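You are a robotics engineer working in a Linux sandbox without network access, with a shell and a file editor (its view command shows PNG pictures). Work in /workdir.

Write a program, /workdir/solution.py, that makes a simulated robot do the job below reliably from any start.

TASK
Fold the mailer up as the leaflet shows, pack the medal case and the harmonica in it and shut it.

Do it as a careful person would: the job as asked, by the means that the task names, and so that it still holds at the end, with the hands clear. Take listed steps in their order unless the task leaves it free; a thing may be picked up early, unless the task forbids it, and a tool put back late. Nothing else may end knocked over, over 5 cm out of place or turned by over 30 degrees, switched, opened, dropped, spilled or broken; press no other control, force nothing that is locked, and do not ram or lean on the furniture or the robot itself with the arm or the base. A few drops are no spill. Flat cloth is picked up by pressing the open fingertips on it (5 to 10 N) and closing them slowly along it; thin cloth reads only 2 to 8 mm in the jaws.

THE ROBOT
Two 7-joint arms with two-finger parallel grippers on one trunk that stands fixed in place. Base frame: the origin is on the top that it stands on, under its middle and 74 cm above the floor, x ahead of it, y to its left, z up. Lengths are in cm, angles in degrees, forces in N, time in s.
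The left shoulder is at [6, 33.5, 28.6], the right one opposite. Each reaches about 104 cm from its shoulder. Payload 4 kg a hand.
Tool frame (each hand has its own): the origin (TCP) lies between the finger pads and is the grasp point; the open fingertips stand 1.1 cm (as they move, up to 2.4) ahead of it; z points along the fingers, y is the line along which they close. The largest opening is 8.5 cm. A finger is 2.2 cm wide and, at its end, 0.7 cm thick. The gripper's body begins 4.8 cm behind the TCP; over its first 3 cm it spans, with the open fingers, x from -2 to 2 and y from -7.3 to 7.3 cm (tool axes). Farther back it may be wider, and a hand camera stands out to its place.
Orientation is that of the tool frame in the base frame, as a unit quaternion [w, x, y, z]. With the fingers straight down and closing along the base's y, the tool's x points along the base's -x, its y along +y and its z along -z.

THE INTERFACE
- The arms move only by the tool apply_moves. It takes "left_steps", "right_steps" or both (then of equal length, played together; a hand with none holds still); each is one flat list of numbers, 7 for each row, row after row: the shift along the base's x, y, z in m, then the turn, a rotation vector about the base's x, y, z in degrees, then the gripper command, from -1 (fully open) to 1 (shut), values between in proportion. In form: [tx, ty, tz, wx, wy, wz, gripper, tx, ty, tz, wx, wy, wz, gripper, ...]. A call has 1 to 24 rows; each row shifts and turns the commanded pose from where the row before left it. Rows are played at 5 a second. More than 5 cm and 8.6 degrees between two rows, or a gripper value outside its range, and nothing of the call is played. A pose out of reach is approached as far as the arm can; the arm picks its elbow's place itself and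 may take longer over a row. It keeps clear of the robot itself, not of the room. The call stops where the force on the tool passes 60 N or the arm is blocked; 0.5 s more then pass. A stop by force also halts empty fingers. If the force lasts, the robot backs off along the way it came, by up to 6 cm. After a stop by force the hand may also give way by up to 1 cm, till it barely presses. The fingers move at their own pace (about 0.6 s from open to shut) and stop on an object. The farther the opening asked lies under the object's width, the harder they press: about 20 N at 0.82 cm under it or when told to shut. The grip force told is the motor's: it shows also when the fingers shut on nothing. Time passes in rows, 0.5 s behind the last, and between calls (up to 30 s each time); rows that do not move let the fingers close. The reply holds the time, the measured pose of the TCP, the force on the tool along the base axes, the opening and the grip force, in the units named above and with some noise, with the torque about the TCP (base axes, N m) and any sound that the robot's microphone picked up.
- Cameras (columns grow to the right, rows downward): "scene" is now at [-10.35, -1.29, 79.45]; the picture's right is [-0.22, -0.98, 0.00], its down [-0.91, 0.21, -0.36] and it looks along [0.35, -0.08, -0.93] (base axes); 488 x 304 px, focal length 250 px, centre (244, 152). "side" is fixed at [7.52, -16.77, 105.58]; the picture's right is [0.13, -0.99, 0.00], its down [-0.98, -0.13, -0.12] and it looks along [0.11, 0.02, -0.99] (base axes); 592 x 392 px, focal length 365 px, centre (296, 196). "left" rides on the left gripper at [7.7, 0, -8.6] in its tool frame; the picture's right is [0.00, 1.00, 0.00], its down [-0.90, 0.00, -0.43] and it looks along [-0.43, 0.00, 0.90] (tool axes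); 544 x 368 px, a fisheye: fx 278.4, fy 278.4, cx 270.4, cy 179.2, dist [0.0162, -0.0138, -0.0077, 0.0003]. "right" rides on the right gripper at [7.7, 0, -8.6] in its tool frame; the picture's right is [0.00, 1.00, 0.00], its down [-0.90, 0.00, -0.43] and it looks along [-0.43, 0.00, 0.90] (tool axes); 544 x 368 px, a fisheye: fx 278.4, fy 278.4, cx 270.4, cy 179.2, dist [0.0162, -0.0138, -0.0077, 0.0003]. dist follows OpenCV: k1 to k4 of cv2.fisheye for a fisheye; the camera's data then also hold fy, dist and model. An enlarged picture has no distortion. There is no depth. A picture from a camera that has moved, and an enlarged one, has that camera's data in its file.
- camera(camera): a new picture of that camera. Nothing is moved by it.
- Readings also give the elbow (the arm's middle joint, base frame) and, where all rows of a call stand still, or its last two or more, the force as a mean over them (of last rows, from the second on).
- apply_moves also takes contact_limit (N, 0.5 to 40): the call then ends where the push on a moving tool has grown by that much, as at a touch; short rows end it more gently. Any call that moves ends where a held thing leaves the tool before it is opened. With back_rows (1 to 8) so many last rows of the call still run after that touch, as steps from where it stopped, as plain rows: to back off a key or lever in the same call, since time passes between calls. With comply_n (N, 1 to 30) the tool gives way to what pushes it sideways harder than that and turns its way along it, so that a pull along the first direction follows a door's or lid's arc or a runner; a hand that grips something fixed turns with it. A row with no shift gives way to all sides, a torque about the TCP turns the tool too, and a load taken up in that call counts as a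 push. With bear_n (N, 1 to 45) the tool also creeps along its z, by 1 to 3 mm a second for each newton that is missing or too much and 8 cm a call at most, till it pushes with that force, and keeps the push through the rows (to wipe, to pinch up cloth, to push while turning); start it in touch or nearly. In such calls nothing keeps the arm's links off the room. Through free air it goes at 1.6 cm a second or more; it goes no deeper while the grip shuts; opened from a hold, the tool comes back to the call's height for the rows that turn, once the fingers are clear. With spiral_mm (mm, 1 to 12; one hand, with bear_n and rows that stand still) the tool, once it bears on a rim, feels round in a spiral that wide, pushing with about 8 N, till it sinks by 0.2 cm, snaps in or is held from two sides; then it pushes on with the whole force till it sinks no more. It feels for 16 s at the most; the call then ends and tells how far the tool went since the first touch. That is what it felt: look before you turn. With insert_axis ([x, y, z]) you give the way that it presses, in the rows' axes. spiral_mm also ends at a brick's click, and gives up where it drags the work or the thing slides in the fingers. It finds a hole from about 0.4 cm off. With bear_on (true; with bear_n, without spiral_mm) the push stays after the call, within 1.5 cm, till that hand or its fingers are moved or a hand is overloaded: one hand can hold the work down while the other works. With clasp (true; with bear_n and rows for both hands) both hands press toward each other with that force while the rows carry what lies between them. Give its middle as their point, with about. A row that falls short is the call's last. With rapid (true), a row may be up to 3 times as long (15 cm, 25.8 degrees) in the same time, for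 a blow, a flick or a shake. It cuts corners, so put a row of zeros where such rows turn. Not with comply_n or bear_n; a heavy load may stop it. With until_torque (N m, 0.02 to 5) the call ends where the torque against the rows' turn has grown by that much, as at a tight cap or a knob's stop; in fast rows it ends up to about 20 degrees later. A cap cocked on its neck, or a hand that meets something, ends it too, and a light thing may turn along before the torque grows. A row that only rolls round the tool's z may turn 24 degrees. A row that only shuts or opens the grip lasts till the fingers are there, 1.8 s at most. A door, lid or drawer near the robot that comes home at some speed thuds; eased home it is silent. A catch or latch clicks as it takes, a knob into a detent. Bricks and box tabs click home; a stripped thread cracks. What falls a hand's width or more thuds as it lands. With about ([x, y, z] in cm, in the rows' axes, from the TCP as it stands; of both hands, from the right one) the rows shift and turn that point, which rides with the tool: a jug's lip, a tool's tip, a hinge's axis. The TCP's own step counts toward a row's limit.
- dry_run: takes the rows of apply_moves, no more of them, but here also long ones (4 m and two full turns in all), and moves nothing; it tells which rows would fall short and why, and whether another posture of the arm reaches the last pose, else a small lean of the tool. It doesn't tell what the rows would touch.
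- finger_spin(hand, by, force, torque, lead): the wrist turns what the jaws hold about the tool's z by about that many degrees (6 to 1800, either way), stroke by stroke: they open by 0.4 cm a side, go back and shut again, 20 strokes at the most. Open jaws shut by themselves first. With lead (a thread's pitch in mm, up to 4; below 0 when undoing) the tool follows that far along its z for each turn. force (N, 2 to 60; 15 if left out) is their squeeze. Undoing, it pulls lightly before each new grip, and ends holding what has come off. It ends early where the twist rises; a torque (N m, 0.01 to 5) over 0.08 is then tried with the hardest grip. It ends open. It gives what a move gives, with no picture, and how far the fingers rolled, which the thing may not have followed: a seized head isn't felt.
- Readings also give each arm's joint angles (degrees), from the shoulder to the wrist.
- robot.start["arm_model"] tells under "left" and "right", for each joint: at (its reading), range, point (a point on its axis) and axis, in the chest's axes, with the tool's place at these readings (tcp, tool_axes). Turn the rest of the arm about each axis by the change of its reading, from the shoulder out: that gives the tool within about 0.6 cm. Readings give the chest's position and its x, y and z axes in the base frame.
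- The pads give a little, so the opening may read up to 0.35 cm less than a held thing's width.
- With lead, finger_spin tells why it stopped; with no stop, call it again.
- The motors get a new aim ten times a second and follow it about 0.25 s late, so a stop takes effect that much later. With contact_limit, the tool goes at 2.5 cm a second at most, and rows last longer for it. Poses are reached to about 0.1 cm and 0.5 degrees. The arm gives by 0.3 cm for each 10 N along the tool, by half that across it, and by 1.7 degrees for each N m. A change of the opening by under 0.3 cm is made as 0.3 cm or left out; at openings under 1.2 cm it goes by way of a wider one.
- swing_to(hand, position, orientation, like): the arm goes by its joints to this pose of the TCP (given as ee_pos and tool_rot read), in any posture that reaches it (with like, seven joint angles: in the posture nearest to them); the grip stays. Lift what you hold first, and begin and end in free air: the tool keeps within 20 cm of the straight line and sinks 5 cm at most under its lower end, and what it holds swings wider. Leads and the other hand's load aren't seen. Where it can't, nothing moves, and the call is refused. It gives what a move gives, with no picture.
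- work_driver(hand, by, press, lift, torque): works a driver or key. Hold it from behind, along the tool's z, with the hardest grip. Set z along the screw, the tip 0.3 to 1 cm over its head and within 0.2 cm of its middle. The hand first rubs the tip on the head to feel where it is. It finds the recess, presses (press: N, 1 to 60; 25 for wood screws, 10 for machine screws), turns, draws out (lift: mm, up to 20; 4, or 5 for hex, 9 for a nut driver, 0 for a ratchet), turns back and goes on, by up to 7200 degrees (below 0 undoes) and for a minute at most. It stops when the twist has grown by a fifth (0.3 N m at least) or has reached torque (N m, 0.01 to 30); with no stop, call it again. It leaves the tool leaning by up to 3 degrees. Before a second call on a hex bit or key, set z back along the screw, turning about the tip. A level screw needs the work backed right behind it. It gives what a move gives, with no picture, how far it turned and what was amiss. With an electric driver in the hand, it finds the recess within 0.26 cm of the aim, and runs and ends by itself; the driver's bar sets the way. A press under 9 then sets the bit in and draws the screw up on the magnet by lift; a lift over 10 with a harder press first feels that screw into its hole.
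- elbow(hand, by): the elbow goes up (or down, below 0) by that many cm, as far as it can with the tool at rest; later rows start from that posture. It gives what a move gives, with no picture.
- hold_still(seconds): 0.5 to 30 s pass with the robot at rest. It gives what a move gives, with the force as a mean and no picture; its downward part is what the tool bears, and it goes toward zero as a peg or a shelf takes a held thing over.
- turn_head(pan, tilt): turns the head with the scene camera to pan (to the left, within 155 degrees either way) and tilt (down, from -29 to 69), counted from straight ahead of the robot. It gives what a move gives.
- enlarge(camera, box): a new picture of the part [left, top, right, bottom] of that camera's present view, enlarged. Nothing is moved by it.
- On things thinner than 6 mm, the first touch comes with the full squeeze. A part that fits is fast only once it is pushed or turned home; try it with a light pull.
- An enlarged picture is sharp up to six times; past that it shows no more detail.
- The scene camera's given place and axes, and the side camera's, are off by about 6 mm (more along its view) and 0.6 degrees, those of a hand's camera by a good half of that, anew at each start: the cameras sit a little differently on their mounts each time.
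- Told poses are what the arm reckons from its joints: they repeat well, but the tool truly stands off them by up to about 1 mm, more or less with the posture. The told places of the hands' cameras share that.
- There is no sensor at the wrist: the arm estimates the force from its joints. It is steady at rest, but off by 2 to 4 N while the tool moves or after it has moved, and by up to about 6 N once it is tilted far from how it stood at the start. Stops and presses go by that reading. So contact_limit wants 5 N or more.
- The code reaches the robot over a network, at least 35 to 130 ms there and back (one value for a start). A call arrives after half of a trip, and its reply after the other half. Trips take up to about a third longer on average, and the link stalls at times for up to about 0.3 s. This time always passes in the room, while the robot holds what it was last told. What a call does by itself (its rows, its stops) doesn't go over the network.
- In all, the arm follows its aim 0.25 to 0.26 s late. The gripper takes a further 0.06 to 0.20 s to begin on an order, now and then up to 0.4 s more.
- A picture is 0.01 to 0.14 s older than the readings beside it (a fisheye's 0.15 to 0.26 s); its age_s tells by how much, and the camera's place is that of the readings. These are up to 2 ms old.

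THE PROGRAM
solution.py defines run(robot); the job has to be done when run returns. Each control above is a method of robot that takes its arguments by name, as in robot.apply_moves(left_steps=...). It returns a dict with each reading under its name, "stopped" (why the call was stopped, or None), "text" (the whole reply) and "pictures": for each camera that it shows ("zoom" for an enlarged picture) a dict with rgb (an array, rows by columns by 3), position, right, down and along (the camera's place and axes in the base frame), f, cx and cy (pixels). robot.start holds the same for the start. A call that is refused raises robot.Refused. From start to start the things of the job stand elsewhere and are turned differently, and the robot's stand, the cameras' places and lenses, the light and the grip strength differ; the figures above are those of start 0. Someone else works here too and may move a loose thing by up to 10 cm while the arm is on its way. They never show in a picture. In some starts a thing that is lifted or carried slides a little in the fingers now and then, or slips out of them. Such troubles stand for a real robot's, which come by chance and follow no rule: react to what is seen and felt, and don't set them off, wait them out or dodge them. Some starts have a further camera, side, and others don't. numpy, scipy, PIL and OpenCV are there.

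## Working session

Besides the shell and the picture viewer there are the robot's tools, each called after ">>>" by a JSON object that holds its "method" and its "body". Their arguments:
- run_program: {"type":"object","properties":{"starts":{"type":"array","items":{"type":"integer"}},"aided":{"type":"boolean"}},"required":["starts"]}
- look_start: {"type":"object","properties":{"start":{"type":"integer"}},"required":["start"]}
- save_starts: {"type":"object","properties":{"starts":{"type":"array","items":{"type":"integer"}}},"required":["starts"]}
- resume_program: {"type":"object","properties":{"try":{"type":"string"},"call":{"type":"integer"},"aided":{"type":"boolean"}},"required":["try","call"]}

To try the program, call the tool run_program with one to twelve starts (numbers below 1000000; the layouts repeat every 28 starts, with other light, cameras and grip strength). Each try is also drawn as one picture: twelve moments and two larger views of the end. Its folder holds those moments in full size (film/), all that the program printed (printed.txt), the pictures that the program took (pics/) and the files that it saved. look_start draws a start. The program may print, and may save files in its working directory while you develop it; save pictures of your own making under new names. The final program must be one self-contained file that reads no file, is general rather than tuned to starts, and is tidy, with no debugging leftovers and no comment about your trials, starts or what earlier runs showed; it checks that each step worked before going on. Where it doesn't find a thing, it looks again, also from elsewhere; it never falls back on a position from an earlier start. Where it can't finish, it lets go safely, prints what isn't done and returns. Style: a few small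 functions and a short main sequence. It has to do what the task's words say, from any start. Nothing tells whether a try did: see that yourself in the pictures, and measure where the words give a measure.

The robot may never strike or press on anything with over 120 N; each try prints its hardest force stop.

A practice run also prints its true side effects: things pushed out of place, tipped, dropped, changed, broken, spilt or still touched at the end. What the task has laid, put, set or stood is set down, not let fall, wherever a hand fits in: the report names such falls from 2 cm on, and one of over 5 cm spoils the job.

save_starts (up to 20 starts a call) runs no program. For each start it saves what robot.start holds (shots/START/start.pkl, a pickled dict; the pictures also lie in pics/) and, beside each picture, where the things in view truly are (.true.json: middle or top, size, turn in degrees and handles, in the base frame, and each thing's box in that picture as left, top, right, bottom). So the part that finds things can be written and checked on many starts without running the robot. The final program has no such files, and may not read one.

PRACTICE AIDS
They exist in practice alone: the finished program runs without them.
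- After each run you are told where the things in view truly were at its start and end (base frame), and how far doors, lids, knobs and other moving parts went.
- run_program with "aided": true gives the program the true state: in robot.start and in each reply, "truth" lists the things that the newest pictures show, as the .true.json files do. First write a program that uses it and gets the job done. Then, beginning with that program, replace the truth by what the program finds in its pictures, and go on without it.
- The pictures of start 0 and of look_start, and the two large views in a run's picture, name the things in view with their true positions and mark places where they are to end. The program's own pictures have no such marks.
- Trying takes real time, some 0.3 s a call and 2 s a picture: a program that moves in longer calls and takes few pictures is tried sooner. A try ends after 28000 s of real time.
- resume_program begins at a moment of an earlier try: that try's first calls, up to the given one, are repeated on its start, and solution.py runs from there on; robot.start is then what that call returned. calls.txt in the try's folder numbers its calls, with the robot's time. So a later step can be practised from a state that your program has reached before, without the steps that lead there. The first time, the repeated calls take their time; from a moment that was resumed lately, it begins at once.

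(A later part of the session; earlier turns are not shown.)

```bash
cd /workdir && cat dev/eye.py dev/items.py
```

```text
def hiding(arms):
    """Balls over all of the robot that can stand in a camera's way."""
    bases = [ball for hand in SIDE for ball in chain(shoulder(hand) * (1, 1, 0), shoulder(hand), 4.7)]
    return arms.balls("left") + arms.balls("right") + bases + chain((0, 0, 0), (0, 0, 11), 4.7) + chain((2.5, 0, 15), (-13, 0, 62), 3.1)


def camera_error(picture, seen, box):
    """How far the camera stands off its told place (in its own axes) and is turned, if the mailer seen so lies at box."""
    turn = wrap(box.yaw - seen["yaw"])
    place = box.at(0, 0) + spin(turn) @ (picture["position"] - frame_of(seen).at(0, 0)) / seen["size"]
    return vec(*[(place - picture["position"]) @ picture[axis] for axis in AXES], turn)


class Eye:
    """Keeps what the cameras have shown of the table, the mailer and the two items."""

    def __init__(self, arms):
        self.arms, self.places, self.stands = arms, {}, []
        self.errors = {camera: np.zeros(4) for camera in ("scene", *SIDE)}
        self.mailer = {"x": 15.0, "y": 0.0, "yaw": 0.0, "size": 1.0}

    def picture(self, camera, bounds=None):
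        """A new picture, enlarged on these bounds if any, with the camera's error taken out as far as it is known."""
        if camera in SIDE:
            self.arms.wait(0.5)
        if bounds is None:
            picture = self.arms.call("camera", camera=camera)["pictures"][camera]
        else:
            spots = np.column_stack(project(self.wide, np.array(list(itertools.product(*bounds, [0])))))
            box = np.clip([spots.min(axis=0), spots.max(axis=0)], 0, self.wide["rgb"].shape[1::-1]).astype(int)
            picture = self.arms.call("enlarge", camera=camera, box=box.ravel().tolist())["pictures"]["zoom"]
        *offset, turn = self.errors[camera]
        place = picture["position"] + sum(by * picture[axis] for by, axis in zip(offset, AXES))
        return {**picture, **{axis: spin(turn) @ picture[axis] for axis in AXES}, "position": place, "robot": hiding(self.arms)}

    def look_round(self):
        """Pictures by the head, and by each hand both ways from beside its arm's base."""
        pictures = [self.picture("scene")]
        for camera, hand in itertools.product((160, -20), SIDE):
            self.arms.glide(hand, aside(hand, camera))
            pictures.append(self.picture(hand))
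        return pictures

    def survey(self):
        self.arms.call("turn_head", pan=0, tilt=69)
        pictures = self.look_round()
        self.wide = pictures[0]
        self.mailer, _ = fit_mailer(self.wide, self.mailer, 180)
        plans = [Plan(picture, (-40, 70), (-80, 80), 0.5) for picture in pictures]
        self.map, table = plans[0], np.any([plan.table() for plan in plans], axis=0)
        self.bare = ndimage.distance_transform_edt(table) * self.map.cell
        unknown = self.map.hidden & ~np.any([plan.seen for plan in plans], axis=0)
        free = table | unknown | (mailer_mask(self.map, self.mailer)[..., 0] > 0.5)
        self.arms.room, behind = (self.free_room(free, way) for way in (1, -1))
        crowded = (table & (self.map.x > self.arms.room + 5)).sum() * self.map.cell ** 2 > 50
        x = self.arms.room + 1 if crowded else behind - 1
        self.stands = [ball for z in range(2, 27, 3) for ball in chain((x, -70, z), (x, 50, z), 1, 41)]
        for name in SIZE:
            self.find(name, pictures)
        return self.box()

    def free_room(self, free, way):
        """The x up to which the table is free ahead (1) or behind (-1)."""
        lane, ahead = abs(self.map.y[0] + 12) < 28, way * (self.map.x - 8)
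        blocked = ndimage.binary_opening(~free, np.ones((int(14 / self.map.cell), 1))) & (ahead > 0)
        return 8 + way * (np.median(np.where(blocked, ahead, np.inf).min(axis=0)[lane & blocked.any(axis=0)]) + 1)

    def is_bare(self, place, radius):
        return self.bare[tuple(((place.at(0, 0)[:2] - self.map.corner) / self.map.cell).astype(int))] > radius

    def expect(self, state):
        self.mailer.update(state)
        self.arms.scenery = self.stands + mailer_balls(self.mailer)

    def box(self, guess=None, creases=None, camera="scene"):
        """Look at the mailer, and measure the walls and the lid that stand and these creases, each within its range."""
        self.mailer.update({"x": guess.x, "y": guess.y, "yaw": guess.yaw} if guess else {})
        creases = {**{name: self.mailer[name] + vec(-9, 10) for name in ("front", "back", "lid") if name in self.mailer}, **(creases or {})}
        for attempt in tries("the mailer is not seen", 5):
            before, close = frame_of(self.mailer), camera == "scene" and attempt != 2
            picture = self.picture(camera, window(self.wide["position"], self.mailer, 4, creases) if close else None)
            state, match = fit_mailer(picture, self.mailer, 180 if attempt == 2 else 30, creases)
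            if match > 0.45:
                self.expect(state)
                if frame_of(state).near(before, 2.5, 6):
                    return frame_of(state)

    def angle(self, crease, low=-15, high=120):
        self.box(creases={crease: (low, high)})
        return self.mailer[crease]

    def calibrate(self):
        """Each hand looks at the flat blank from two opposite rolls, whose errors cancel; that sets all cameras right."""
        for _ in tries("the mailer does not lie still"):
            before, views = self.box(), []
            for hand in SIDE:
                tip = vec(max(before.x, 20), np.clip(before.y, -10, 10), 18)
                for turn in (90 * SIDE[hand], -90 * SIDE[hand]):
                    self.arms.reach(hand, (tip, aim(bearing(hand, tip) + turn), 0), 18)
                    views.append((hand, self.picture(hand)))
                self.arms.rest(hand, 18)
            views.append(("scene", self.picture("scene", window(self.wide["position"], self.mailer, 4))))
            fits = [fit_mailer(picture, self.mailer, 6, size=True)[0] for _, picture in views]
            if frame_of(fits[-1]).near(before, 0.6, 1.5):
                break
        middles = [p["position"] + (frame_of(s).at(0, 0) - p["position"]) / s["size"] for (_, p), s in zip(views[:-1], fits)]
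        box = Frame(*np.mean(middles, axis=0)[:2], before.yaw + np.mean([wrap(s["yaw"] - before.yaw) for s in fits]))
        self.arms.room += box.x - before.x
        for camera in self.errors:
            self.errors[camera] += np.mean([camera_error(p, s, box) for (name, p), s in zip(views, fits) if name == camera], axis=0)
        return self.box(box)

    def find(self, name, pictures=None):
        """Search the whole table for the item, and once more with new pictures if it is not seen."""
        for _ in tries(f"the {name} is not seen", 2):
            place, match = max((fit_item(p, name, (-12, 44), (-76, 76)) for p in pictures or self.look_round()), key=lambda fit: fit[1])
            if match > 0.28:
                self.places[name] = place
                return place
            pictures = None

    def sees(self, name, camera, place, reach=16, z=0.0):
        """Whether that camera shows the item about that place; if so, its place is noted."""
        bounds = place.x + vec(-reach, reach), place.y + vec(-reach, reach)
        picture = self.picture(camera, bounds if camera == "scene" else None)
        for dull, enough in (False, 0.15), (True, 0.3):
            found, match = fit_item(picture, name, *bounds, z, dull)
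            if match > enough:
                self.places[name] = found
                return True
        return False


GRIP_HEIGHT = {"medal case": 0.3, "harmonica": 0.6}
PACKING_GRIPS = {"medal case": [(0, lean) for lean in (12, 16, 8, 20)], "harmonica": [(0, lean) for lean in range(-12, 29, 4)]}
ANY_GRIP = [(skew, lean) for skew in (0, -12, 12, -24, 24) for lean in range(-48, 37, 4)]
SQUEEZE = -1.3


def grip_pose(item, place, lean, spare=3.0, lift=0.0):
    """Across the item, with the camera toward the place's u and the hand leaning that way."""
    return place.pose(0, 0, GRIP_HEIGHT[item] + abs(polar(1.1, lean)[1]) + lift, 0, lean, gap=SIZE[item][1] + spare)


def room_for(hand, pose, obstacles):
    """The hand's clearance there and a little higher; below 0 if the arm cannot take the pose."""
    if not easy(hand, *pose[:2]) or stretch(hand, *raised(pose, 15)[:2]) > 69 or abs(roll(hand, pose)) > 150:
        return -1
    return min(clearance(hand, raised(pose, by), obstacles) for by in (0, 4))


def grips(item, place, ways, obstacles, least=1.6):
    """Hand, place turned the way that its camera is to look, and lean, of all grips that fit; the best first."""
    merits = {}
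    for hand, turn, (skew, lean) in itertools.product(SIDE, (0, 180), ways):
        turned = place.beyond(0, 0, turn + skew)
        room = room_for(hand, grip_pose(item, turned, lean), obstacles[hand])
        if room > least:
            merits[hand, turned, lean] = min(room, 3) - abs(lean) / 40 - abs(skew) / 12 - abs(place.y - 33 * SIDE[hand]) / 200
    return sorted(merits, key=merits.get, reverse=True)


def pick_up(arms, eye, item, hand, place, lean):
    """Whether the item has been lifted; it may lie elsewhere by now, or be missed."""
    before = eye.places[item]
    arms.reach(hand, grip_pose(item, place, lean, lift=4), 9)
    if not eye.sees(item, hand, before):
        return False
    found = eye.places[item]
    turn = wrap(2 * (found.yaw - before.yaw)) / 2
    place = Frame(found.x, found.y, place.yaw + turn)
    if not found.near(before, 3.5) or abs(turn) > 20 or room_for(hand, grip_pose(item, place, lean), arms.obstacles(hand)) < 0:
        return False
    arms.go(hand, *[grip_pose(item, place, lean, lift=z) for z in (4, 2.5)], step=2)
    if arms.go(hand, grip_pose(item, place, lean), step=0.5, contact_limit=12):
        arms.go(hand, *[grip_pose(item, place, lean, SQUEEZE)] * 4, step=0.3, go_on=True)
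    arms.go(hand, arms.pose(hand, 3 * UP), step=1)
    return arms.laden(hand)


def set_down(arms, hand, item, place, lean, height=0.0, spare=1.6):
    arms.go(hand, grip_pose(item, place, lean, SQUEEZE, height + 2), step=1)
    arms.go(hand, grip_pose(item, place, lean, SQUEEZE, height - 0.1), step=0.3, contact_limit=7)
    arms.go(hand, *[arms.pose(hand, gap=SIZE[item][1] + spare)] * 4)


def in_the_way(place, turned, margin=0):
    """Whether the blank will sweep over the place; it needs more room where it has to be turned round."""
    ends = place.at(-4.5, 0), place.at(4.5, 0)
    return any(-35 - margin < y < 32 + margin or turned and y > 0 and np.hypot(x - 22, y) < 39 + margin for x, y, _ in ends)


def within_reach(arms, item, choices):
    return (grip for grip in choices if arms.can_reach(grip[0], grip_pose(item, *grip[1:])))


def parking_plan(arms, eye, item, turned, obstacles):
    """A grip, and a bare spot out of the way where that grip can leave the item so that it is easy to pack later."""
    place, other = eye.places[item], next(eye.places[name] for name in SIZE if name != item)
    spots = [Frame(x, y, 0) for x in range(4, 29, 2) for y in range(-66, 67, 2)]
    spots = [p.beyond(0, 0, yaw) for p in spots if eye.is_bare(p, 6.5) and not p.near(other, 14) for yaw in range(0, 360, 30)]
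    spots = sorted((p for p in spots if not in_the_way(p, turned, 2)), key=lambda p: np.hypot(p.x - 24, p.y) + abs(p.y - place.y) / 2)
    for hand, way, lean in within_reach(arms, item, grips(item, place, ANY_GRIP, obstacles, 0.7)):
        for spot in spots:
            pose = grip_pose(item, spot, lean)
            if room_for(hand, pose, obstacles[hand]) > 1.8 and grips(item, spot, PACKING_GRIPS[item], obstacles, 2)[2:] and arms.can_reach(hand, pose):
                return (hand, way, lean), spot
    raise Trouble(f"there is no way to put the {item} aside")


def packing_grip(arms, eye, item, turned=False):
    """Put the item aside, if need be, till it lies out of the way and fit to be packed; the grip for that."""
    for _ in tries(f"the {item} is not put aside", 6):
        obstacles = {hand: arms.obstacles(hand) for hand in SIDE}
        if not in_the_way(eye.places[item], turned):
            for grip in within_reach(arms, item, grips(item, eye.places[item], PACKING_GRIPS[item], obstacles)):
                return grip
        (hand, way, lean), spot = parking_plan(arms, eye, item, turned, obstacles)
        if pick_up(arms, eye, item, hand, way, lean) and arms.reach(hand, grip_pose(item, spot, lean, SQUEEZE, 3), 4):
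            set_down(arms, hand, item, spot, lean)
            arms.go(hand, grip_pose(item, spot, lean, lift=4), step=1)
            eye.places[item] = spot
        seen = eye.sees(item, hand, eye.places[item])
        arms.rest(hand, 9)
        if not seen:
            eye.find(item)


def packed_place(item, hand, box, lean):
    """Place, lean, height and spare opening: the case on the floor, and the harmonica across it, as no hand fits beside it."""
    if item == "medal case":
        return box.beyond(0.3, 0, 180), 12, CARD, 1.6
    return box.beyond(-1.9, 0, -90 * SIDE[hand]), lean, CARD + SIZE["medal case"][2], 0.9


def lower_into(arms, eye, item, hand, lean):
    """Carry the item over the box and see how it sits in the fingers; set it down, unless it is lost on the way."""
    for _ in tries("the box does not stand still"):
        box = eye.box()
        place, lean, height, spare = packed_place(item, hand, box, lean)
        front, above = by_the_front(box, grip_pose(item, place, lean, SQUEEZE), 0)
        if not arms.reach(hand, front, 4) or eye.box().near(box, 0.6, 3):
            break
    if arms.laden(hand) and arms.go(hand, above, step=2.5):
        if eye.sees(item, hand, place, 9, 7.3) and (seen := eye.places[item]).near(place, 3):
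            place = Frame(2 * place.x - seen.x, 2 * place.y - seen.y, place.yaw)
        set_down(arms, hand, item, place, lean, height, spare)
        arms.snap('set down')
    leave(arms, hand, box, 0)
    return height


def put_in(arms, eye, item):
    for _ in tries(f"the {item} is not packed", 5):
        hand, way, lean = packing_grip(arms, eye, item)
        height = 0
        if pick_up(arms, eye, item, hand, way, lean):
            height = lower_into(arms, eye, item, hand, lean)
        else:
            arms.rest(hand, 9)
        if not eye.sees(item, "scene", eye.box(), 12, height):
            eye.find(item)
        if eye.places[item].near(eye.box(), 6):
            return
```

```bash
cd /workdir && cat dev/steps.py dev/lid.py
```

```text
def blend(a, b, count=12):
    return [Frame(a.x + k * (b.x - a.x), a.y + k * (b.y - a.y), a.yaw + k * wrap(b.yaw - a.yaw), a.side) for k in np.linspace(0, 1, count)]


def by_finger(pose, other_toward):
    """The pose that puts one finger's tip, not the middle, at the place; the other finger lies toward that point."""
    tip, rot, gap = pose
    return tip + np.sign(rot[:, 1] @ (other_toward - tip)) * gap / 2 * rot[:, 1], rot, gap


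def drag(arms, hand, poses):
    """Press the open fingertips on the card and slide it over the table; it follows only in part."""
    arms.hold(hand, poses[0], 12, 22)
    arms.go(hand, *poses[1:], step=1.2, bear_n=22)
    arms.lift(hand)


def flap_pose(hand, box, u=0, gap=OPEN):
    pose = box.of(hand).pose(u, 19.5, CARD, 90, gap=gap)
    return pose if easy(hand, *pose[:2]) else unfolded(hand, pose, box.yaw - 90 * SIDE[hand])


def drag_poses(hand, way, lid_up):
    """Where to press while the blank goes that way, clear of the post and of what stands up."""
    if not lid_up:
        ahead = max(14.5 - min(f.x for f in way), 0)
        return [Frame(f.x + ahead, f.y, 0).of(hand).pose(0, 0, CARD, -90, gap=OPEN) for f in way]
    if way[0].x < 6:
        return [flap_pose(hand, f, -1, 7) for f in way]
    return [Frame(f.x + max(7 - way[0].x, -3), f.y - 4.5, 0).pose(0, 0, CARD, -160, gap=OPEN) for f in way]


def hold_flap(arms, hand, box):
    arms.hold(hand, flap_pose(hand, box), 9, 38)


def hold_middle(arms, hand, box):
    arms.hold(hand, own_side(box).pose(2.5 if abs(box.yaw) > 90 else 1, -6.5, CARD, 30, gap=OPEN), 12, 38)


def let_go(arms, hand, box, outward=0):
    arms.insist(hand, arms.pose(hand, 1.5 * UP), arms.pose(hand, (0, outward * SIDE[hand], 2)), go_on=False)
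    arms.rest(hand)


def behind_lid(box, deg, r, lag=0.0, camera=0, lean=0):
    out, up = polar(r, deg)
    return box.pose(HALF_U + out + 1.1, 0, up - lag, camera, lean)


def rising(top):
    """The angles through which a pad drags a flat flap's edge up: slowly at first, so that it grips."""
    return 0, 0, 0, 0, 1, 2, 4, 6, *range(9, top + 1, 3)


def hold_lid(arms, hand, box):
    arms.hold(hand, box.pose(15.5, 1, CARD, 180, gap=OPEN), 9, 38)


def prise_tuck(arms, box):
    """Drag the flat tuck's edge up; it then stays far enough off the table for a finger to catch it from below."""
    crease = box.beyond(LONG - TUCK, -4)
    arms.reach("right", behind_lid(crease, 0, TUCK + 0.8), 12)
    arms.go("right", *[behind_lid(crease, a, TUCK - 0.9) for a in rising(48)], step=0.6, go_on=True)
    arms.snap('t48')
    arms.go("right", *[behind_lid(crease, a, TUCK + 0.8) for a in (48, 25, 0)], step=1, go_on=True)


def lift_lid(arms, box, start):
    """Take the lid over by the tuck's edge as far as the post allows; it stays up at less than half of that."""
    top = np.interp(HALF_U + box.at(0, 0) @ spin(box.yaw)[:, 0], (2, 5.3, 16), (40, 88, 120))
    f, first = box.beyond(0, -1.5), max(start, 3.4)
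    way = [behind_lid(f, a, LONG - 0.75, 1.3, 180, np.interp(a, (60, 110), (0, 18))) for a in (first, *np.linspace(first, top, 26))]
    arms.reach("right", behind_lid(f, first, LONG + 1, 1.3, 180), 12 if start < 5 else 24)
    arms.go("right", *way[:10], step=0.8, go_on=True)
    arms.snap('lid41')
    arms.go("right", *way[10:], step=1.6, go_on=True)
    arms.snap('lid top')
    arms.wait(8)
    arms.go("right", *way[:11:-1], raised(way[12], 6), step=3.5, go_on=True)
    arms.snap('lid')
    arms.rest("right", 24)


def own_side(box):
    """The box's frame with v toward the right of the table."""
    return Frame(box.x, box.y, box.yaw, -1 if abs(box.yaw) < 90 else 1)


def handle_pose(f, gap=0.0):
    return f.pose(-HALF_U, 5.5, 2.9, -90, gap=gap)


def at_front_wall(f, deg, r, lag=0.0, lean=-6.0, gap=4.0):
    """The outer pad's tip on the front wall, which stands at deg, so far from its crease."""
    out, up = polar(r, deg)
    return by_finger(f.pose(-HALF_U - out, 5.5, up - lag, -90, lean, gap=gap), f.at(20, 0))


def lift_front_wall(arms, f):
    """Drag the flat front wall's edge up with one pad, catch it with the pad's face, and end pinching it upright."""
    arms.reach("right", at_front_wall(f, 0, WALL + 0.8), 10)
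    arms.go("right", *[at_front_wall(f, a, WALL - 1.1) for a in rising(39)], step=0.6, go_on=True)
    arms.snap('fw39')
    arms.go("right", *[at_front_wall(f, a, WALL + 0.8, lag) for a, lag in ((39, 0), (28, 0), (17, 1.4))], step=1, go_on=True)
    arms.snap('fw17')
    push = [at_front_wall(f, a, WALL - np.interp(a, (20, 60), (0.4, 0)), np.interp(a, (50, 88), (1.3, 3.37)), np.interp(a, (30, 70), (-6, 0)),
                          np.interp(a, (50, 88), (4, 2))) for a in (17, 20, *range(23, 89, 5))]
    arms.go("right", *push, handle_pose(f, 0.3), *[handle_pose(f)] * 3, step=0.6, go_on=True)
    arms.snap('pinched')


def carry(arms, hand, grip, *stations):
    frames = [f for a, b in zip(stations, stations[1:]) for f in blend(a, b)]
    return arms.insist(hand, *map(grip, frames), step=1.5, turn=5, go_on=False)


def let_go_of_front_wall(arms, f):
    way = [at_front_wall(f, a, r, lean=0, gap=gap) for a, r, gap in ((86, 2.9, 1.5), (60, 3.3, 5), (24, 7, 5))]
    arms.insist("right", *way, step=1.5, go_on=False)
    arms.rest("right")


def crease_front_wall(arms, box):
    """Fold the front wall far past upright, so that it stays up when it springs back."""
    f = box.beyond(0, -4)
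    way = [at_front_wall(f, a, r, lean=0) for a, r in ((18, 7.2), (28, 4.6), (60, 4.2), (86, 5.1), (105, 5.2), (125, 5.2), (141, 5), (150, 5))]
    arms.reach("left", way[0], 10)
    arms.go("left", *way[1:], step=0.7, go_on=True)
    arms.wait(11)
    arms.snap('fw over')
    arms.go("left", *way[:2:-1], *[at_front_wall(f, 55, 5, lag, 0) for lag in (0, -6)], step=1.2, go_on=True)
    arms.snap('fw')
    arms.rest("left")


def crease_back_wall(arms, box, start):
    """Take the lid over by its edge, and press the back wall far past upright from behind."""
    up = [behind_lid(box, a, LONG - 0.4, 1.8) for a in np.arange(start, 121, 4)]
    over = [behind_lid(box, *p) for p in ((122, 16), (122, 7.5), (135, 6.6), (146.5, 6))]
    arms.reach("left", behind_lid(box, start, LONG + 1.3, 1.8), 12 if start == 0 else 26)
    arms.go("left", *up, *over, step=1.6, go_on=True)
    arms.wait(11)
    arms.snap('bw over')
    arms.go("left", *over[::-1], *[behind_lid(box, a, LONG - 0.4, 1.8) for a in range(120, 69, -10)], behind_lid(box, 70, 29), step=2, go_on=True)
    arms.snap('bw')
    arms.rest("left", 27)


def by_the_front(box, pose, slant):
    """Two poses on the way down to this one that keep the hand off the upright lid."""
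    return [(np.append(pose[0][:2], z) + box.at(-by, 0) - box.at(0, 0), *pose[1:]) for by, z in ((4.5, 9), (slant, 7.8))]


def enter(arms, hand, box, pose, slant=1.3):
    front, above = by_the_front(box, pose, slant)
    arms.reach(hand, front, OVER_LID)
    arms.go(hand, above, pose, step=2.5, go_on=True)


def leave(arms, hand, box, slant=1.3):
    arms.insist(hand, *by_the_front(box, arms.pose(hand), slant)[::-1], step=2.5, go_on=False)
    arms.rest(hand, OVER_LID)


def hold_floor(arms, hand, box):
    enter(arms, hand, box, box.of(hand).pose(-2.3, 9.3, CARD + 0.5, 180, 7.5, gap=OPEN))
    arms.press(hand, 38)


EAR_WAY = [(-3.3, 16), (-3.3, 13.1), (-1.25, 13.1), (1, 12.9), (2.5, 11.5), (3.4, 9.6), (4, 7.7), (3.3, 6.0), (2.3, 5.4)]


def ear_pose(hand, box, end, inward, v, z=2.9):
    """A shut finger by the front (end -1) or back (end 1) ear; at the back the hand leans out, under the lid's wing."""
    f = box.of(hand)
    if end > 0:
        return unfolded(hand, f.pose(5.8 - inward, v, z, 180, 0, 58), box.yaw, int(np.interp(inward, (-2, 2), (-16, 0))))
    return unfolded(hand, f.pose(inward - 5.8, v + 0.6, z, 180), box.yaw, -3)


def fold_ear(arms, hand, box, end):
    """Fold the ear far in; then stroke its top edge inward, which sets its wall upright again."""
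    way = [ear_pose(hand, box, end, *p) for p in EAR_WAY]
    arms.reach(hand, way[0], 13)
    arms.go(hand, *way[1:], step=1, go_on=True)
    arms.snap('ear155')
    arms.wait(8)
    arms.go(hand, *way[:4:-1], *[ear_pose(hand, box, end, *p) for p in ((3.4, 12), (3.4, 12, 8.5), (2.1, 8, 8.5))], step=1.5, go_on=True)
    low = 5.85 + 0.1 * end
    arms.go(hand, *[ear_pose(hand, box, end, d, 8, z) for d, z in [(2.1, low + 0.55)] * 2 + [(3.9, low)] * 2], step=0.5, go_on=True)
    arms.go(hand, ear_pose(hand, box, end, 3.9, 8, 8.5), ear_pose(hand, box, end, 2.2, 16, 8.5), go_on=True)
    arms.snap('ear')
    arms.rest(hand)


def edge_pose(crease, length, deg, lag=0.0):
    """The outer pad at the edge of a flap that stands at deg; the crease's frame points out along the flat flap."""
    out, up = polar(length, deg)
    return by_finger(crease.pose(out, 0, up - lag, 90, 6, gap=4), crease.at(-20, 0))


def prise_inner_wall(arms, hand, box):
    """Drag the flat flap's edge up with the pad, let it spring back, and bend it farther with the pad's face."""
    crease = box.of(hand).beyond(0.6, 16.03, 90)
    arms.reach(hand, edge_pose(crease, WALL + 0.8, 0), 10)
    arms.go(hand, *[edge_pose(crease, WALL - 1.1, a) for a in rising(51)], step=0.6, go_on=True)
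    arms.snap('p1')
    arms.go(hand, *[edge_pose(crease, WALL + 0.8, *p) for p in ((51, 0), (28, 0), (8, 0.8))], step=1, go_on=True)
    arms.go(hand, *[edge_pose(crease, WALL - 0.5, a, np.interp(a, (40, 65), (0.65, 1.6))) for a in (8, 8, 10, *range(15, 71, 5))], step=0.6, go_on=True)
    arms.snap('p3')
    arms.go(hand, *[edge_pose(crease, WALL + 0.8, a, 1.6) for a in (70, 50, 25)], step=1.5, go_on=True)
    arms.snap('p4')
    arms.rest(hand)


def straddle(hand, box, inner, inner_z, outer, outer_z):
    """The two pads' tips at these distances from the box's middle and these heights."""
    lean, gap = azimuth((outer - inner, inner_z - outer_z)), np.hypot(outer - inner, inner_z - outer_z)
    return unfolded(hand, box.of(hand).pose(-0.3, (inner + outer) / 2, (inner_z + outer_z) / 2, 180, 0, lean, gap), box.yaw, -9)


SCOOP_WAY = [(23.5, 0.7, 10), (22.4, 0.7, 10), (21.4, 1.6, 14), (20.3, 3.1, 18), (19.1, 5.3, 18), (17.2, 6.9, 12)]
RAISE_WAY = [(14.9, 8.4, 15.5, 8.4), (12.5, 9.3, 14, 9.3), (10, 9.4, 13, 9.4), (7.3, 8.7, 11.5, 8.7), (5.8, 8.2, 8.45, 7.6)]
CRUSH_WAY = [(5.7, 7.8, 8.45, 7.1), (5.6, 7.2, 8.2, 6.6), (5.4, 6.7, 7.9, 6.25), *[(5.2, 6.7, 7.7, 6.25)] * 3]
STRADDLE_WAY = [(5.8, 6.75, 8.35, 7.15), (5.8, 6.7, 13, 7.3), (5.8, 6.7, 13, 5.4), (5.6, 6.6, 9.6, 5.9), (7.9, 6.7, 9.6, 6.3), (7.9, 5.1, 9.6, 5.1)]
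WIPE_WAY = [(7.4, 3.5, 9.6, 3.5), (6.9, 0.9, 9.7, 0.9), (8.1, 0.9, 9.6, 0.9)]
PINCH_WAY = [(8.62, 0.9, 9.38, 0.9), *[(9, 0.9, 9, 0.9)] * 4, (9, 0.5, 9, 0.5), *[(7.3, 0.8, 10.7, 0.8)] * 3, (7.3, 8, 10.7, 8)]


def keep_lid_back(arms, hand, box):
    """Lean the holding hand on the lid, whose wing would else catch the side as that comes up."""
    tip, rot, gap = arms.pose(hand)
    arms.go(hand, (tip, turned_by(*6 * spin(box.yaw)[:, 1]) @ rot, gap), turn=1.2, bear_n=32, bear_on=True)


def roll_side(arms, hand, box):
    """Scoop the side up, crush its top creases, and wipe the inner wall down inside."""
    scoop = [unfolded(hand, box.of(hand).pose(-0.3, v, z, 180, 0, lean), box.yaw, -9) for v, z, lean in SCOOP_WAY]
    arms.reach(hand, scoop[0], 5)
    arms.go(hand, *scoop[1:], *[straddle(hand, box, *p) for p in RAISE_WAY], step=1, go_on=True)
    arms.snap('up')
    for part in CRUSH_WAY, STRADDLE_WAY, WIPE_WAY:
        for p in part:
            arms.insist(hand, straddle(hand, box, *p), step=0.5)
        arms.snap('part')


def seat_tabs(arms, hand, box):
    """Pinch the double wall, which brings its tabs over their slots, and press on its top."""
    for p in PINCH_WAY:
        arms.insist(hand, straddle(hand, box, *p), step=0.5 if p[1] < 8 else 1.5)
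    arms.snap('pinched')
    arms.go(hand, *[straddle(hand, box, 8.9, z, 8.9, z) for z in (8, 8, 8, 8, 6.9, 6.1, 6.1, 6.1, 8.5)], step=0.4, go_on=True)
    arms.snap('seated')


def side_grip(box, gap=0.0, z=0.9):
    return box.of("right").pose(-2.5, 9.0, z, 180, 4, gap=gap)


def take_wall(arms, hand, box):
    enter(arms, hand, box, side_grip(box, 3.4))
    arms.go(hand, *[side_grip(box)] * 4, go_on=True)


def let_go_of_wall(arms, hand, box):
    arms.lift(hand, 0.6)
    arms.insist(hand, *[side_grip(box, 3, 1.2)] * 3, go_on=False)
    leave(arms, hand, box)


def on_lid(deg, along, ahead=0.0):
    """u and z of a point so far up the lid, which stands at deg, and so far in front of it."""
    cos, sin = polar(1, deg)
    return HALF_U + along * cos - ahead * sin, WALL + 0.15 + along * sin + ahead * cos


def wing_pose(f, lid, v, front, rear=-2.0):
    """The hand level from the side, its camera below and its pads so far in front of the lid."""
    u, z = on_lid(lid, 7.6, (front + rear) / 2)
    (du, dz), (cos, sin) = polar(1, lid), polar(1, 6)
    inward, along = f.at(0, -1) - f.at(0, 0), f.at(du, 0, dz) - f.at(0, 0)
    camera, fingers = sin * inward - cos * along, cos * inward + sin * along
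    return f.at(u, v, z), np.column_stack([camera, np.cross(fingers, camera), fingers]), front - rear


WING_WAY = [(17, -2), (12, -2), (11.8, 0.8), (10.7, 2.9), (8.9, 3.7), (7, 3.6), (6.1, 2.8), (6.3, 1.2, -1.2)]


def half_level(f):
    return f.pose(3, 30, 20, 90, 0, 45)


def hem_pose(f, lid):
    return wing_pose(f, lid, 6.3, 0.15, 0.15)


def hem_wing(arms, hand, box, lid):
    """Fold the wing right over and pinch it flat to the lid, so that it springs back only to a little past square."""
    f = box.of(hand)
    arms.swing_aside(hand)
    arms.glide(hand, half_level(f))
    arms.call("elbow", hand=hand, by=40)
    arms.glide(hand, raised(wing_pose(f, lid, 24, -2), 4))
    arms.go(hand, *[wing_pose(f, lid, *p) for p in WING_WAY], step=1)
    arms.insist(hand, *[hem_pose(f, lid)] * 4)
    arms.snap('hem')


def let_go_of_wing(arms, hand, box, lid):
    f = box.of(hand)
    arms.insist(hand, *[wing_pose(f, lid, 6.3, 1.1, -2.2)] * 3)
    arms.snap('opened')
    arms.insist(hand, wing_pose(f, lid, 14, 1.1, -2.2), step=1)
    arms.glide(hand, raised(wing_pose(f, lid, 24, 1.1, -2.2), 5), half_level(f), aside(hand))
    arms.snap('wing done')


def tuck_pose(box, lid, deg, r=3.6):
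    """An upright finger's edge on the tuck, which is folded by deg."""
    u, z = on_lid(lid, LID + polar(r, deg)[0], polar(r, deg)[1])
    return box.pose(u - 1.25, 3, z, 0)


def shut_lid(arms, eye, box, lid):
    """The left hand steers the lid by its hem, while the right one folds the tuck, guides it in and keeps the lid down."""
    f = box.of("left")
    arms.insist("left", *[hem_pose(f, a) for a in np.linspace(lid, 145, 12)], step=1)
    arms.snap('145')
    eye.expect({"lid": 55})
    arms.reach("right", raised(tuck_pose(box, 145, 0, 3), 3), 22)
    arms.go("right", *[tuck_pose(box, 145, a) for a in (0, 20, 40, 55, 70, 85, 95, 105, 115)], step=1, go_on=True)
    arms.snap('tuck')
    way = [(149, 116), (153, 114), (157, 107)]
    arms.move({"left": [hem_pose(f, a) for a, _ in way], "right": [tuck_pose(box, *p, 3) for p in way]}, step=0.5, go_on=True)
    arms.snap('in')
    u, z = on_lid(157, 9, -0.15)
    arms.go("right", *[box.pose(*p, 0) for p in ((-8, 3, 9), (-8, 1, 13), (u - 1.1, 0, 13), (u - 1.1, 0, z + 0.9))], step=2, go_on=True)
    arms.snap('on top')
    let_go_of_wing(arms, "left", box, 157)


def press_lid(arms, box):
    arms.go("right", box.pose(-3.8, 0, 6.2, 0), step=0.4)
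    arms.wait(6)
    arms.go("right", box.pose(-3.8, 0, 12, 0), step=1)
    arms.rest("right")
```

```bash
cd /workdir && cat dev/main.py dev/fin.py dev/h.py dev/r.py dev/vt.py dev/sm dev/x.py
```

```text
def clear_arms(arms):
    arms.move({hand: [arms.pose(hand, (40 - arms.pose(hand)[0][2]) * UP)] for hand in SIDE})
    for hand in SIDE:
        arms.swing_aside(hand)


def drag_to(arms, eye, x, y):
    for _ in tries("the blank cannot be brought before the robot", 10):
        box, lid_up = eye.box(), "back" in eye.mailer
        shift, hand = vec(x - box.x, y - box.y), "right" if box.y > 0 and not lid_up else "left"
        if abs(shift[0]) < 1 and abs(shift[1]) < 2:
            return
        shift *= min(1.25, (10 if lid_up else 18) / np.linalg.norm(shift))
        way = blend(box, Frame(box.x + shift[0], box.y + shift[1], box.yaw), 5)
        drag(arms, hand, drag_poses(hand, way, lid_up))
        eye.expect({"x": way[3].x, "y": way[3].y})
        arms.rest(hand)


def hold_down(arms, eye, hand, take, release):
    """Have the hand hold the mailer, and take it anew if it had been moved in the meantime."""
    for _ in tries("the mailer cannot be held down"):
        before = eye.box()
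        take(arms, hand, before)
        box = eye.box()
        if box.near(before, 1.5, 6):
            return box
        release(arms, hand, before)


def stand_lid_up(arms, eye):
    """Where the lid lies on the table, it is lifted by stages, each of which gives room to draw the blank off the post."""
    drag_to(arms, eye, min(arms.room - 32.5, 1), -6)
    box = hold_down(arms, eye, "left", hold_lid, let_go)
    for _ in tries("the tuck cannot be lifted"):
        prise_tuck(arms, box)
        if eye.angle("tuck", 0, 50) > 7:
            break
    let_go(arms, "left", box)
    for _ in tries("the lid cannot be lifted", 4):
        box = hold_down(arms, eye, "left", hold_flap, let_go)
        lift_lid(arms, box, eye.mailer.get("back", 0))
        eye.mailer.update(back=45, lid=3, tuck=19)
        back = eye.angle("back", 0, 80)
        let_go(arms, "left", box)
        if back > 48:
            return drag_to(arms, eye, min(arms.room - 8, 25), 3)
        drag_to(arms, eye, min(arms.room - 33 + back / 3, 11), -7)


def bring_by_front_wall(arms, eye, work):
    """Lift the front wall, and by it as a handle turn the blank to the work place, its lid away from the robot."""
    for _ in tries("the blank cannot be taken by its front wall"):
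        f = own_side(hold_down(arms, eye, "left", hold_middle, let_go))
        lift_front_wall(arms, f)
        let_go(arms, "left", f, 5 * (abs(f.yaw) < 90))
        eye.mailer.update(front=88)
        if eye.angle("front", 0, 100) > 70:
            stations = [own_side(eye.box())] + [Frame(max(work.x + 0.5, 20), 5.65, 90, f.side)] * (abs(f.yaw) > 90)
            f = Frame(work.x, work.y, work.yaw, f.side)
            carry(arms, "right", handle_pose, *stations, f)
        let_go_of_front_wall(arms, f)
        eye.mailer.update(front=45)
        if eye.box(f, {"front": (0, 80)}).near(work, 2, 6) and eye.mailer["front"] > 25:
            return


def raise_walls(arms, eye):
    box = hold_down(arms, eye, "right", hold_flap, let_go)
    for _ in tries("the front wall does not stay up"):
        crease_front_wall(arms, box)
        eye.mailer.update(front=85)
        if eye.angle("front", 30) > 80:
            break
    for _ in tries("the back wall does not stay up"):
        if 0 < eye.mailer.get("back", 0) < 40:
            raise Trouble("the lid has sunk back too far to be taken again")
        crease_back_wall(arms, eye.box(), eye.mailer.get("back", 0))
        eye.mailer.update({"back": 88, "lid": 5, **{f"{side} {end} ear": -8 for side in SIDE for end in ("front", "back")}})
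        if eye.angle("back", 0) > 80:
            break
    let_go(arms, "right", box)


def build_side(arms, eye, hand):
    for end, name in (1, "back"), (-1, "front"):
        for _ in tries(f"the {hand} {name} ear is not folded in"):
            fold_ear(arms, hand, eye.box(), end)
            if eye.angle(f"{hand} {name} ear") > 80:
                break
    for _ in tries(f"the {hand} side cannot be lifted"):
        prise_inner_wall(arms, hand, eye.box())
        if eye.angle(f"{hand} inner", 0, 60) > 11:
            break
    box, arms.heard = eye.box(), ""
    roll_side(arms, hand, box)
    for _ in tries(f"the {hand} side's tabs do not click home"):
        seat_tabs(arms, hand, box)
        if "click" in arms.heard:
            break
    eye.mailer.update({f"{hand} {name}": 90 for name in ("outer", "top", "inner")})
    arms.rest(hand)


def build_sides(arms, eye, x):
    hold_down(arms, eye, "left", hold_floor, leave)
    build_side(arms, eye, "right")
    leave(arms, "left", eye.box())
    keep_lid_back(arms, "right", hold_wall(arms, eye, Frame(x, -3, -15)))
    build_side(arms, eye, "left")
    arms.lift("right", 0.6)
    carry(arms, "right", side_grip, eye.box(), Frame(x, 0, 0))
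    let_go_of_wall(arms, "right", Frame(x, 0, 0))
    eye.box(Frame(x, 0, 0))


def hold_wall(arms, eye, target):
    """The right hand takes the box by its finished wall, slides it to the target and holds it down there."""
    box = hold_down(arms, eye, "right", take_wall, let_go_of_wall)
    carry(arms, "right", side_grip, box, target)
    arms.press("right", 30)
    return eye.box(target)


def fold_wing(arms, hand, box, lid):
    for _ in tries(f"the {hand} wing is not folded"):
        hem_wing(arms, hand, box, lid)
        if 0.35 < arms.opening(hand) < 1.2:
            return arms.wait(8)
        let_go_of_wing(arms, hand, box, lid)


def close_box(arms, eye, middle):
    box = hold_wall(arms, eye, middle)
    lid = eye.mailer["back"] + eye.mailer["lid"]
    fold_wing(arms, "left", box, lid)
    eye.mailer["left wing"] = 170
    let_go_of_wall(arms, "right", box)
    fold_wing(arms, "right", box, lid)
    let_go_of_wing(arms, "right", box, lid)
    eye.mailer.update({"right wing": 100})
    shut_lid(arms, eye, box, lid)
    eye.mailer.update({"left wing": 92, "right wing": 92, "lid": 90, "tuck": 90})
    for _ in tries("the lid does not stay shut"):
        press_lid(arms, box)
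        arms.glide("left", raised(half_level(box), 12))
        eye.box(creases={"lid": (0, 96)}, camera="left")
        arms.glide("left", aside("left"))
        if eye.mailer["lid"] > 83:
            return
        arms.reach("right", box.pose(-3.8, 0, 15, 0), 22)


def do_job(arms, eye):
    clear_arms(arms)
    turned = abs(eye.survey().yaw) > 90
    for item in SIZE:
        packing_grip(arms, eye, item, turned)
    if turned:
        drag_to(arms, eye, min(20, arms.room - 8), 0)
    else:
        eye.calibrate()
        stand_lid_up(arms, eye)
    eye.calibrate()
    x = min(21.5, arms.room - 3)
    bring_by_front_wall(arms, eye, Frame(x, 3, 15))
    raise_walls(arms, eye)
    build_sides(arms, eye, x)
    for item in SIZE:
        put_in(arms, eye, item)
    close_box(arms, eye, Frame(x, 0, 0))


def let_go_safely(arms):
    for hand in SIDE:
        if arms.laden(hand):
            arms.go(hand, raised(arms.pose(hand), -arms.pose(hand)[0][2]), step=0.5, contact_limit=8)
        tip, rot, gap = arms.pose(hand, gap=min(arms.opening(hand) + 2, OPEN))
        arms.insist(hand, *[(tip, rot, gap)] * 3, go_on=False)
        arms.go(hand, (tip - 12 * rot[:, 2], rot, gap), step=0.5, contact_limit=15)


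def run(robot):
    arms = Arms(robot)
    try:
        do_job(arms, Eye(arms))
    except (Trouble, robot.Refused) as trouble:
        print(f"The mailer is not packed and shut: {trouble}.")
        let_go_safely(arms)

import pickle,sys,traceback
PATHS=open('paths.pkl','wb')
def short(n): return ''.join(w[0] if w not in ('lid','left') else {'lid':'D','left':'L'}[w] for w in n.split()[1:]).upper()
LOG=open('log.txt','w'); REC=open('rec.pkl','wb')
def log(*a):
    print(*[np.round(x,1) if isinstance(x,(np.ndarray,float)) else x for x in a],file=LOG); LOG.flush()
class Dev(Arms):
    quiet=False; strict=True; last=[]
    def __init__(s,robot):
        super().__init__(robot); s.T={}; s.n=0; s.rec=[]; s.take(robot.start)
    def take(s,r):
        s.seen={t['name']:t for t in r.get('truth') or []} or getattr(s,'seen',{})
        s.T.update(s.seen)
    def call(s,name,**k):
        s.n+=1; r=super().call(name,**k); s.take(r)
        if name in('apply_moves','swing_to','hold_still'):
            extra=[l for l in r['text'].split('\n') if l.strip() and not l.startswith(('t:','left_','right_','chest','head pan','stops so far')) and 'joints allow' not in l]
            hs=[h for h in SIDE if h+'_steps' in k or k.get('hand')==h]
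            s.last=hs or s.last
            if (extra or not s.quiet or any(abs(s.swivel(h))>85 for h in hs)) and not(len(extra)==1 and 'held thing' in extra[0]): log(f"#{s.n} t={r['t']:.0f}",*[f"{h[0]}{np.round(s.pose(h,gap=r[h+'_finger_gap'])[0],1).tolist()} F{[round(x) for x in r[h+'_wrist_force']]} g{r[h+'_finger_gap']:.1f} j{','.join(str(round(x)) for x in r[h+'_joint angles'])} sw{s.swivel(h):.0f} e{','.join(str(round(x)) for x in r[h+'_elbow'])}" for h in hs],*[e.replace('out of reach, approached as far as the arm can','OOR').replace('the force on the tool changed by as much as was asked; the commanded pose now lies on the row','touch')[:120] for e in extra])
        return r
    def move(s,paths,**k):
        for h,ps in paths.items():
            m=min(stretch(h,p[0],p[1]) for p in ps)
            if m<25: log('  ! stretch',h,m)
        pickle.dump((s.n,paths,{h:s.pose(h) for h in SIDE},getattr(s,'st',{}),k,[f.name for f in traceback.extract_stack()[-7:-1]]),PATHS); PATHS.flush()
        ok=super().move(paths,**k)
        if not ok and s.strict and 'held thing' not in str(s.now['stopped']) and 'contact_limit' not in k: s.snap('ABORT'); raise SystemExit
        return ok
    def keep(s,tag,**k):
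        r=s.call('enlarge' if 'box' in k else 'camera',**k)
        s.rec.append(dict(n=s.n,tag=tag,T=dict(s.T),seen=list(s.seen),pics=r.get('pictures'),now={k:v for k,v in s.now.items() if k not in('pictures','truth')}))
        pickle.dump(s.rec[-1],REC); REC.flush(); return r
    def snap(s,tag='',cam='scene'):
        if not(s.rec and s.rec[-1]['n']==s.n): s.keep('snap '+tag,camera=cam)
        m=s.T.get('mailer'); st={short(n):round(t['now']) for n,t in sorted(s.T.items()) if 'now' in t and n.startswith('mailer')}
        st['box']=m and (*m['centre'][:2],wrap(m['yaw']+90),m['tilt'])
        for n in('medal case','harmonica'):
            if n in s.T: st[n[:4]]=(*s.T[n]['centre'],s.T[n]['yaw'],s.T[n]['tilt'])
        old=getattr(s,'st',{}); s.st=st
        log(f"#{s.n} t{s.now['t']:.0f}",tag,' '.join(f'{k}={v}'.replace(' ','') for k,v in st.items() if old.get(k,0)!=v),*[f"{h[0]}F{[round(x) for x in s.now[h+'_wrist_force']]}g{s.now[h+'_finger_gap']:.1f}".replace(' ','') for h in s.last if max(map(abs,s.now[h+'_wrist_force']))>3 or s.now[h+'_gripper_force']>5 and s.now[h+'_finger_gap']>.1])
    def swivel(s,h):
        p,R=s.tcp(h); e=p-30.95*R[:,2]-shoulder(h); e/=np.linalg.norm(e); up=UP-e*e[2]; up/=np.linalg.norm(up); d=vec(*s.now[h+'_elbow'])-shoulder(h)
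        return SIDE[h]*np.degrees(np.arctan2(d@np.cross(up,e),d@up))
    def box(s):
        m=s.T['mailer']; return Frame(*m['centre'][:2],wrap(m['yaw']+90))

NAMES={'front':'front wall','back':'back wall','lid':'lid','tuck':'tuck flap'}
for _s in SIDE:
    for _a,_b in(('front ear','front ear'),('back ear','back ear'),('outer wall','outer'),('wall top','top'),('inner wall','inner'),('lid wing','wing')): NAMES[_s+' '+_b]=_s+' '+_a
import time
class DevEye(Eye):
    def picture(s,camera,bounds=None):
        p=super().picture(camera,bounds); a=s.arms
        pickle.dump(dict(n=a.n,tag=[f.name for f in traceback.extract_stack()[-5:-1]],T=dict(a.T),seen=list(a.seen),pics={camera:p},mailer=dict(s.mailer),now={k:v for k,v in a.now.items() if k not in('pictures','truth')}),REC); REC.flush()
        return p
    def box(s,guess=None,creases=None,camera='scene'):
        a=s.arms; n=a.n; b=super().box(guess,creases,camera); who=[f.name for f in traceback.extract_stack()[:-1] if f.name not in('angle','box','g')][-1]
        if 'mailer' in a.T:
            t=a.box(); names=[k for k in('front','back','lid') if k in s.mailer and k not in(creases or{}) and abs(s.mailer[k]-a.T.get('mailer '+NAMES[k],{}).get('now',0))>3.5]+list(creases or{})
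            errs={k:(s.mailer[k],a.T.get('mailer '+NAMES[k],{}).get('now',np.nan)) for k in names}
            bad=np.hypot(b.x-t.x,b.y-t.y)>.27 or abs(wrap(b.yaw-t.yaw))>1.2
            if VERBOSE or who=='drag_to' or creases or bad and s.errors['scene'].any() or a.n-n>1:
                log(f"#{a.n} t{a.now['t']:.0f} EYE{'!' if bad and s.errors['scene'].any() else ''} {who} x{a.n-n} ({b.x:.1f},{b.y:.1f},{b.yaw:.1f}) err({b.x-t.x:.2f},{b.y-t.y:.2f},{wrap(b.yaw-t.yaw):.1f})",*[f'{k}={v:.0f}/{w:.0f}' for k,(v,w) in errs.items()])
        else: log(f"#{a.n} t{a.now['t']:.0f} EYE {who} x{a.n-n} ({b.x:.1f},{b.y:.1f},{b.yaw:.1f})",*[f'{k}={s.mailer[k]:.0f}' for k in creases or()])
        return b
    def told(s,what,name):
        a=s.arms; p=s.places.get(name); t=a.T.get(name)
        log(f"#{a.n} t{a.now['t']:.0f} {what} {name[:4]} ({p.x:.1f},{p.y:.1f},{p.yaw:.0f})",*[f"err({p.x-t['centre'][0]:.2f},{p.y-t['centre'][1]:.2f},{wrap(2*(p.yaw-t['yaw']))/2:.1f}) z{t['centre'][2]} tilt{t['tilt']}"] if t else [])
    def find(s,name,pictures=None):
        r=super().find(name,pictures); s.told('FIND',name); return r
    def sees(s,name,camera,*a):
        r=super().sees(name,camera,*a); s.told(f'SEES {camera} {r}',name); return r
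    def survey(s):
        r=super().survey(); log('room',s.arms.room,'stands',len(s.stands)); return r
    def calibrate(s):
        r=super().calibrate(); t=s.arms.box() if 'mailer' in s.arms.T else r
        log(f'CAL err({r.x-t.x:.2f},{r.y-t.y:.2f},{wrap(r.yaw-t.yaw):.1f})',{k:np.round(v,2).tolist() for k,v in s.errors.items()}); return r
STATE=open('state.pkl','wb'); RESUME=None; VERBOSE=False; SNAP=False; STOP=None
def traced(f):
    def g(*a,**k):
        arms=a[0] if isinstance(a[0],Arms) else None
        r=f(*a,**k)
        if arms: arms.state(f.__name__)
        if STOP==f.__name__: raise Trouble('STOP')
        return r
    return g
def _state(s,tag):
    if 'mailer' in s.T: Dev.snap(s,tag)
    else: log(f"#{s.n} t{s.now['t']:.0f}",tag)
class Run(Dev):
    quiet=True; strict=False
    state=_state; eye=None
    def call(s,name,**k):
        e=s.eye
        if e:
            if not getattr(s,'static',0) and hasattr(e,'bare'): s.static=1; pickle.dump(('static',dict(wide=e.wide,map=e.map.__dict__,bare=e.bare)),STATE)
            pickle.dump((s.n,dict(mailer=dict(e.mailer),errors={k:v.copy() for k,v in e.errors.items()},places={k:(p.x,p.y,p.yaw) for k,p in e.places.items()},stands=e.stands,room=s.room,gap=dict(s.gap),sent=dict(s.sent),T=dict(s.T))),STATE); STATE.flush()
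        return super().call(name,**k)
    def can_reach(s,hand,pose):
        ok=super().can_reach(hand,pose)
        if not ok: log('  ! dry',hand,pose[0],s.heard[s.heard.rfind('would fall'):][:110])
        return ok
    def snap(s,tag='',cam='scene'):
        if SNAP: Dev.snap(s,tag,cam)
    def best_route(s,hand,pose,height):
        key=(hand,*pose[0])
        if getattr(s,'key',0)==key and np.linalg.norm(s.pose(hand)[0]-pose[0])>1.2 and s.n-s.keyn<7 and s.now['stopped']: log('  ! reach again',hand,[f.name for f in traceback.extract_stack()[-5:-2]])
        s.key,s.keyn=key,s.n
        return super().best_route(hand,pose,height)
for _n in 'clear_arms drag_to stand_lid_up bring_by_front_wall raise_walls build_side build_sides put_in close_box packing_grip fold_wing hold_wall shut_lid'.split(): globals()[_n]=traced(globals()[_n])
def tries(failure,count=3):
    for i in range(count):
        if i>('put aside' in failure) and 'brought before' not in failure and 'not seen' not in failure: log('  ! RETRY',failure)
        yield i
    raise Trouble(failure)
def run(robot):
    arms=Run(robot); eye=arms.eye=DevEye(arms)
    if RESUME:
        S={}; f=open(f'/workdir/runs/{RESUME[0]}/state.pkl','rb')
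        while f.peek(1): k,v=pickle.load(f); S[k]=v
        d=S[min(RESUME[1],max(k for k in S if k!='static'))]; eye.mailer,eye.errors,eye.stands,arms.room,arms.gap,arms.sent=[d[k] for k in('mailer','errors','stands','room','gap','sent')]
        arms.T={**d['T'],**arms.T}; eye.places={k:Frame(*v) for k,v in d['places'].items()}; arms.n=RESUME[1]; eye.expect({})
        eye.wide,eye.bare=S['static']['wide'],S['static']['bare']; eye.map=Plan.__new__(Plan); eye.map.__dict__=S['static']['map']
    try:
        do_job(arms,eye); log('DONE',arms.now['t'],'cpu',time.process_time())
    except (Trouble,robot.Refused) as e: log('Trouble:',str(e)[:200],[f.name for f in traceback.extract_tb(e.__traceback__)])
    except Exception: log('Trouble EXC',traceback.format_exc()[-900:])
import sys,time; sys.path.insert(0,'/workdir/dev')
from data import *
import cv2
for f in ('core','model','see','eye','items'): exec(open(f'/workdir/dev/{f}.py').read())
def tbox(r):
    m=r['T']['mailer']; return Frame(*m['centre'][:2],wrap(m['yaw']+90))
NAMES={'front wall':'front','back wall':'back','lid':'lid','tuck flap':'tuck'}
for s,o in(('left','left'),('right','right')):
    for a,b in(('front ear','front ear'),('back ear','back ear'),('outer wall','outer'),('wall top','top'),('inner wall','inner'),('lid wing','wing')): NAMES[s+' '+a]=o+' '+b
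def tang(r): return {NAMES[n[7:]]:t['now'] for n,t in r['T'].items() if n.startswith('mailer ') and 'now' in t}
def show(ims,cols,scale=1):
    h=max(i.shape[0] for i in ims); w=max(i.shape[1] for i in ims)
    ims=[np.pad(i if i.ndim==3 else np.dstack([i]*3),((0,h-i.shape[0]),(0,w-i.shape[1]),(0,0))) for i in ims]; ims+=[ims[0]*0]*(-len(ims)%cols)
    im=np.vstack([np.hstack(ims[i:i+cols]) for i in range(0,len(ims),cols)])
    cv2.imwrite('/workdir/v/a.png',cv2.resize(im,None,fx=scale,fy=scale,interpolation=cv2.INTER_AREA))
def grey(e): return np.ascontiguousarray(np.dstack([((e+1)*127).astype(np.uint8)]*3))
def flip(im): return np.ascontiguousarray(im[::-1,::-1])
def label(im,t): cv2.putText(im,t,(3,16),0,.55,(0,200,255),2); return im
class FakeRobot:
    def __init__(s,now): s.start=now
def rp(r): return {**pic(r),'robot':hiding(Arms(FakeRobot(r['now'])))}
def st(b,**k): return dict(x=b.x,y=b.y,yaw=b.yaw,size=1,**k)
def corrected(picture,seen,true):
    turn=spin(true.yaw-seen['yaw'])
    return {**picture,**{a:turn@picture[a] for a in('right','down','along')},'position':true.at(0,0)+turn@(picture['position']-frame_of(seen).at(0,0))/seen['size']}
def overlay(P,s):
    c=P.card(); im=grey(c[...,0]); im[...,1]=np.clip(im[...,1]-c[...,1]*120,0,255); m=mailer_mask(P,s); m=m[...,0]-m[...,1]; im[cv2.morphologyEx((m>.5).astype(np.uint8),cv2.MORPH_GRADIENT,np.ones((2,2)))>0]=(0,0,255); return flip(im)
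#!/bin/sh
# anomalies of last N runs
for d in $(ls -d /workdir/runs/* | sort -V | tail -${1:-1}); do echo "== $(basename $d)"; grep -E "OOR|ABORT|stopped in row [0-9]+ \([a-z]* hand\): the|force|!|blocked|thud|Trouble|DONE|False|FIND.*z[2-9]|close_box|CAL| sw" $d/log.txt | grep -vE "heard: click|touch's line|EYE close_box" | sed 's/the force on the tool passed its limit/FORCE/; s/(the readings are from after the stop)//; s/{.scene.*//' | cut -c1-${2:-200}; done
```

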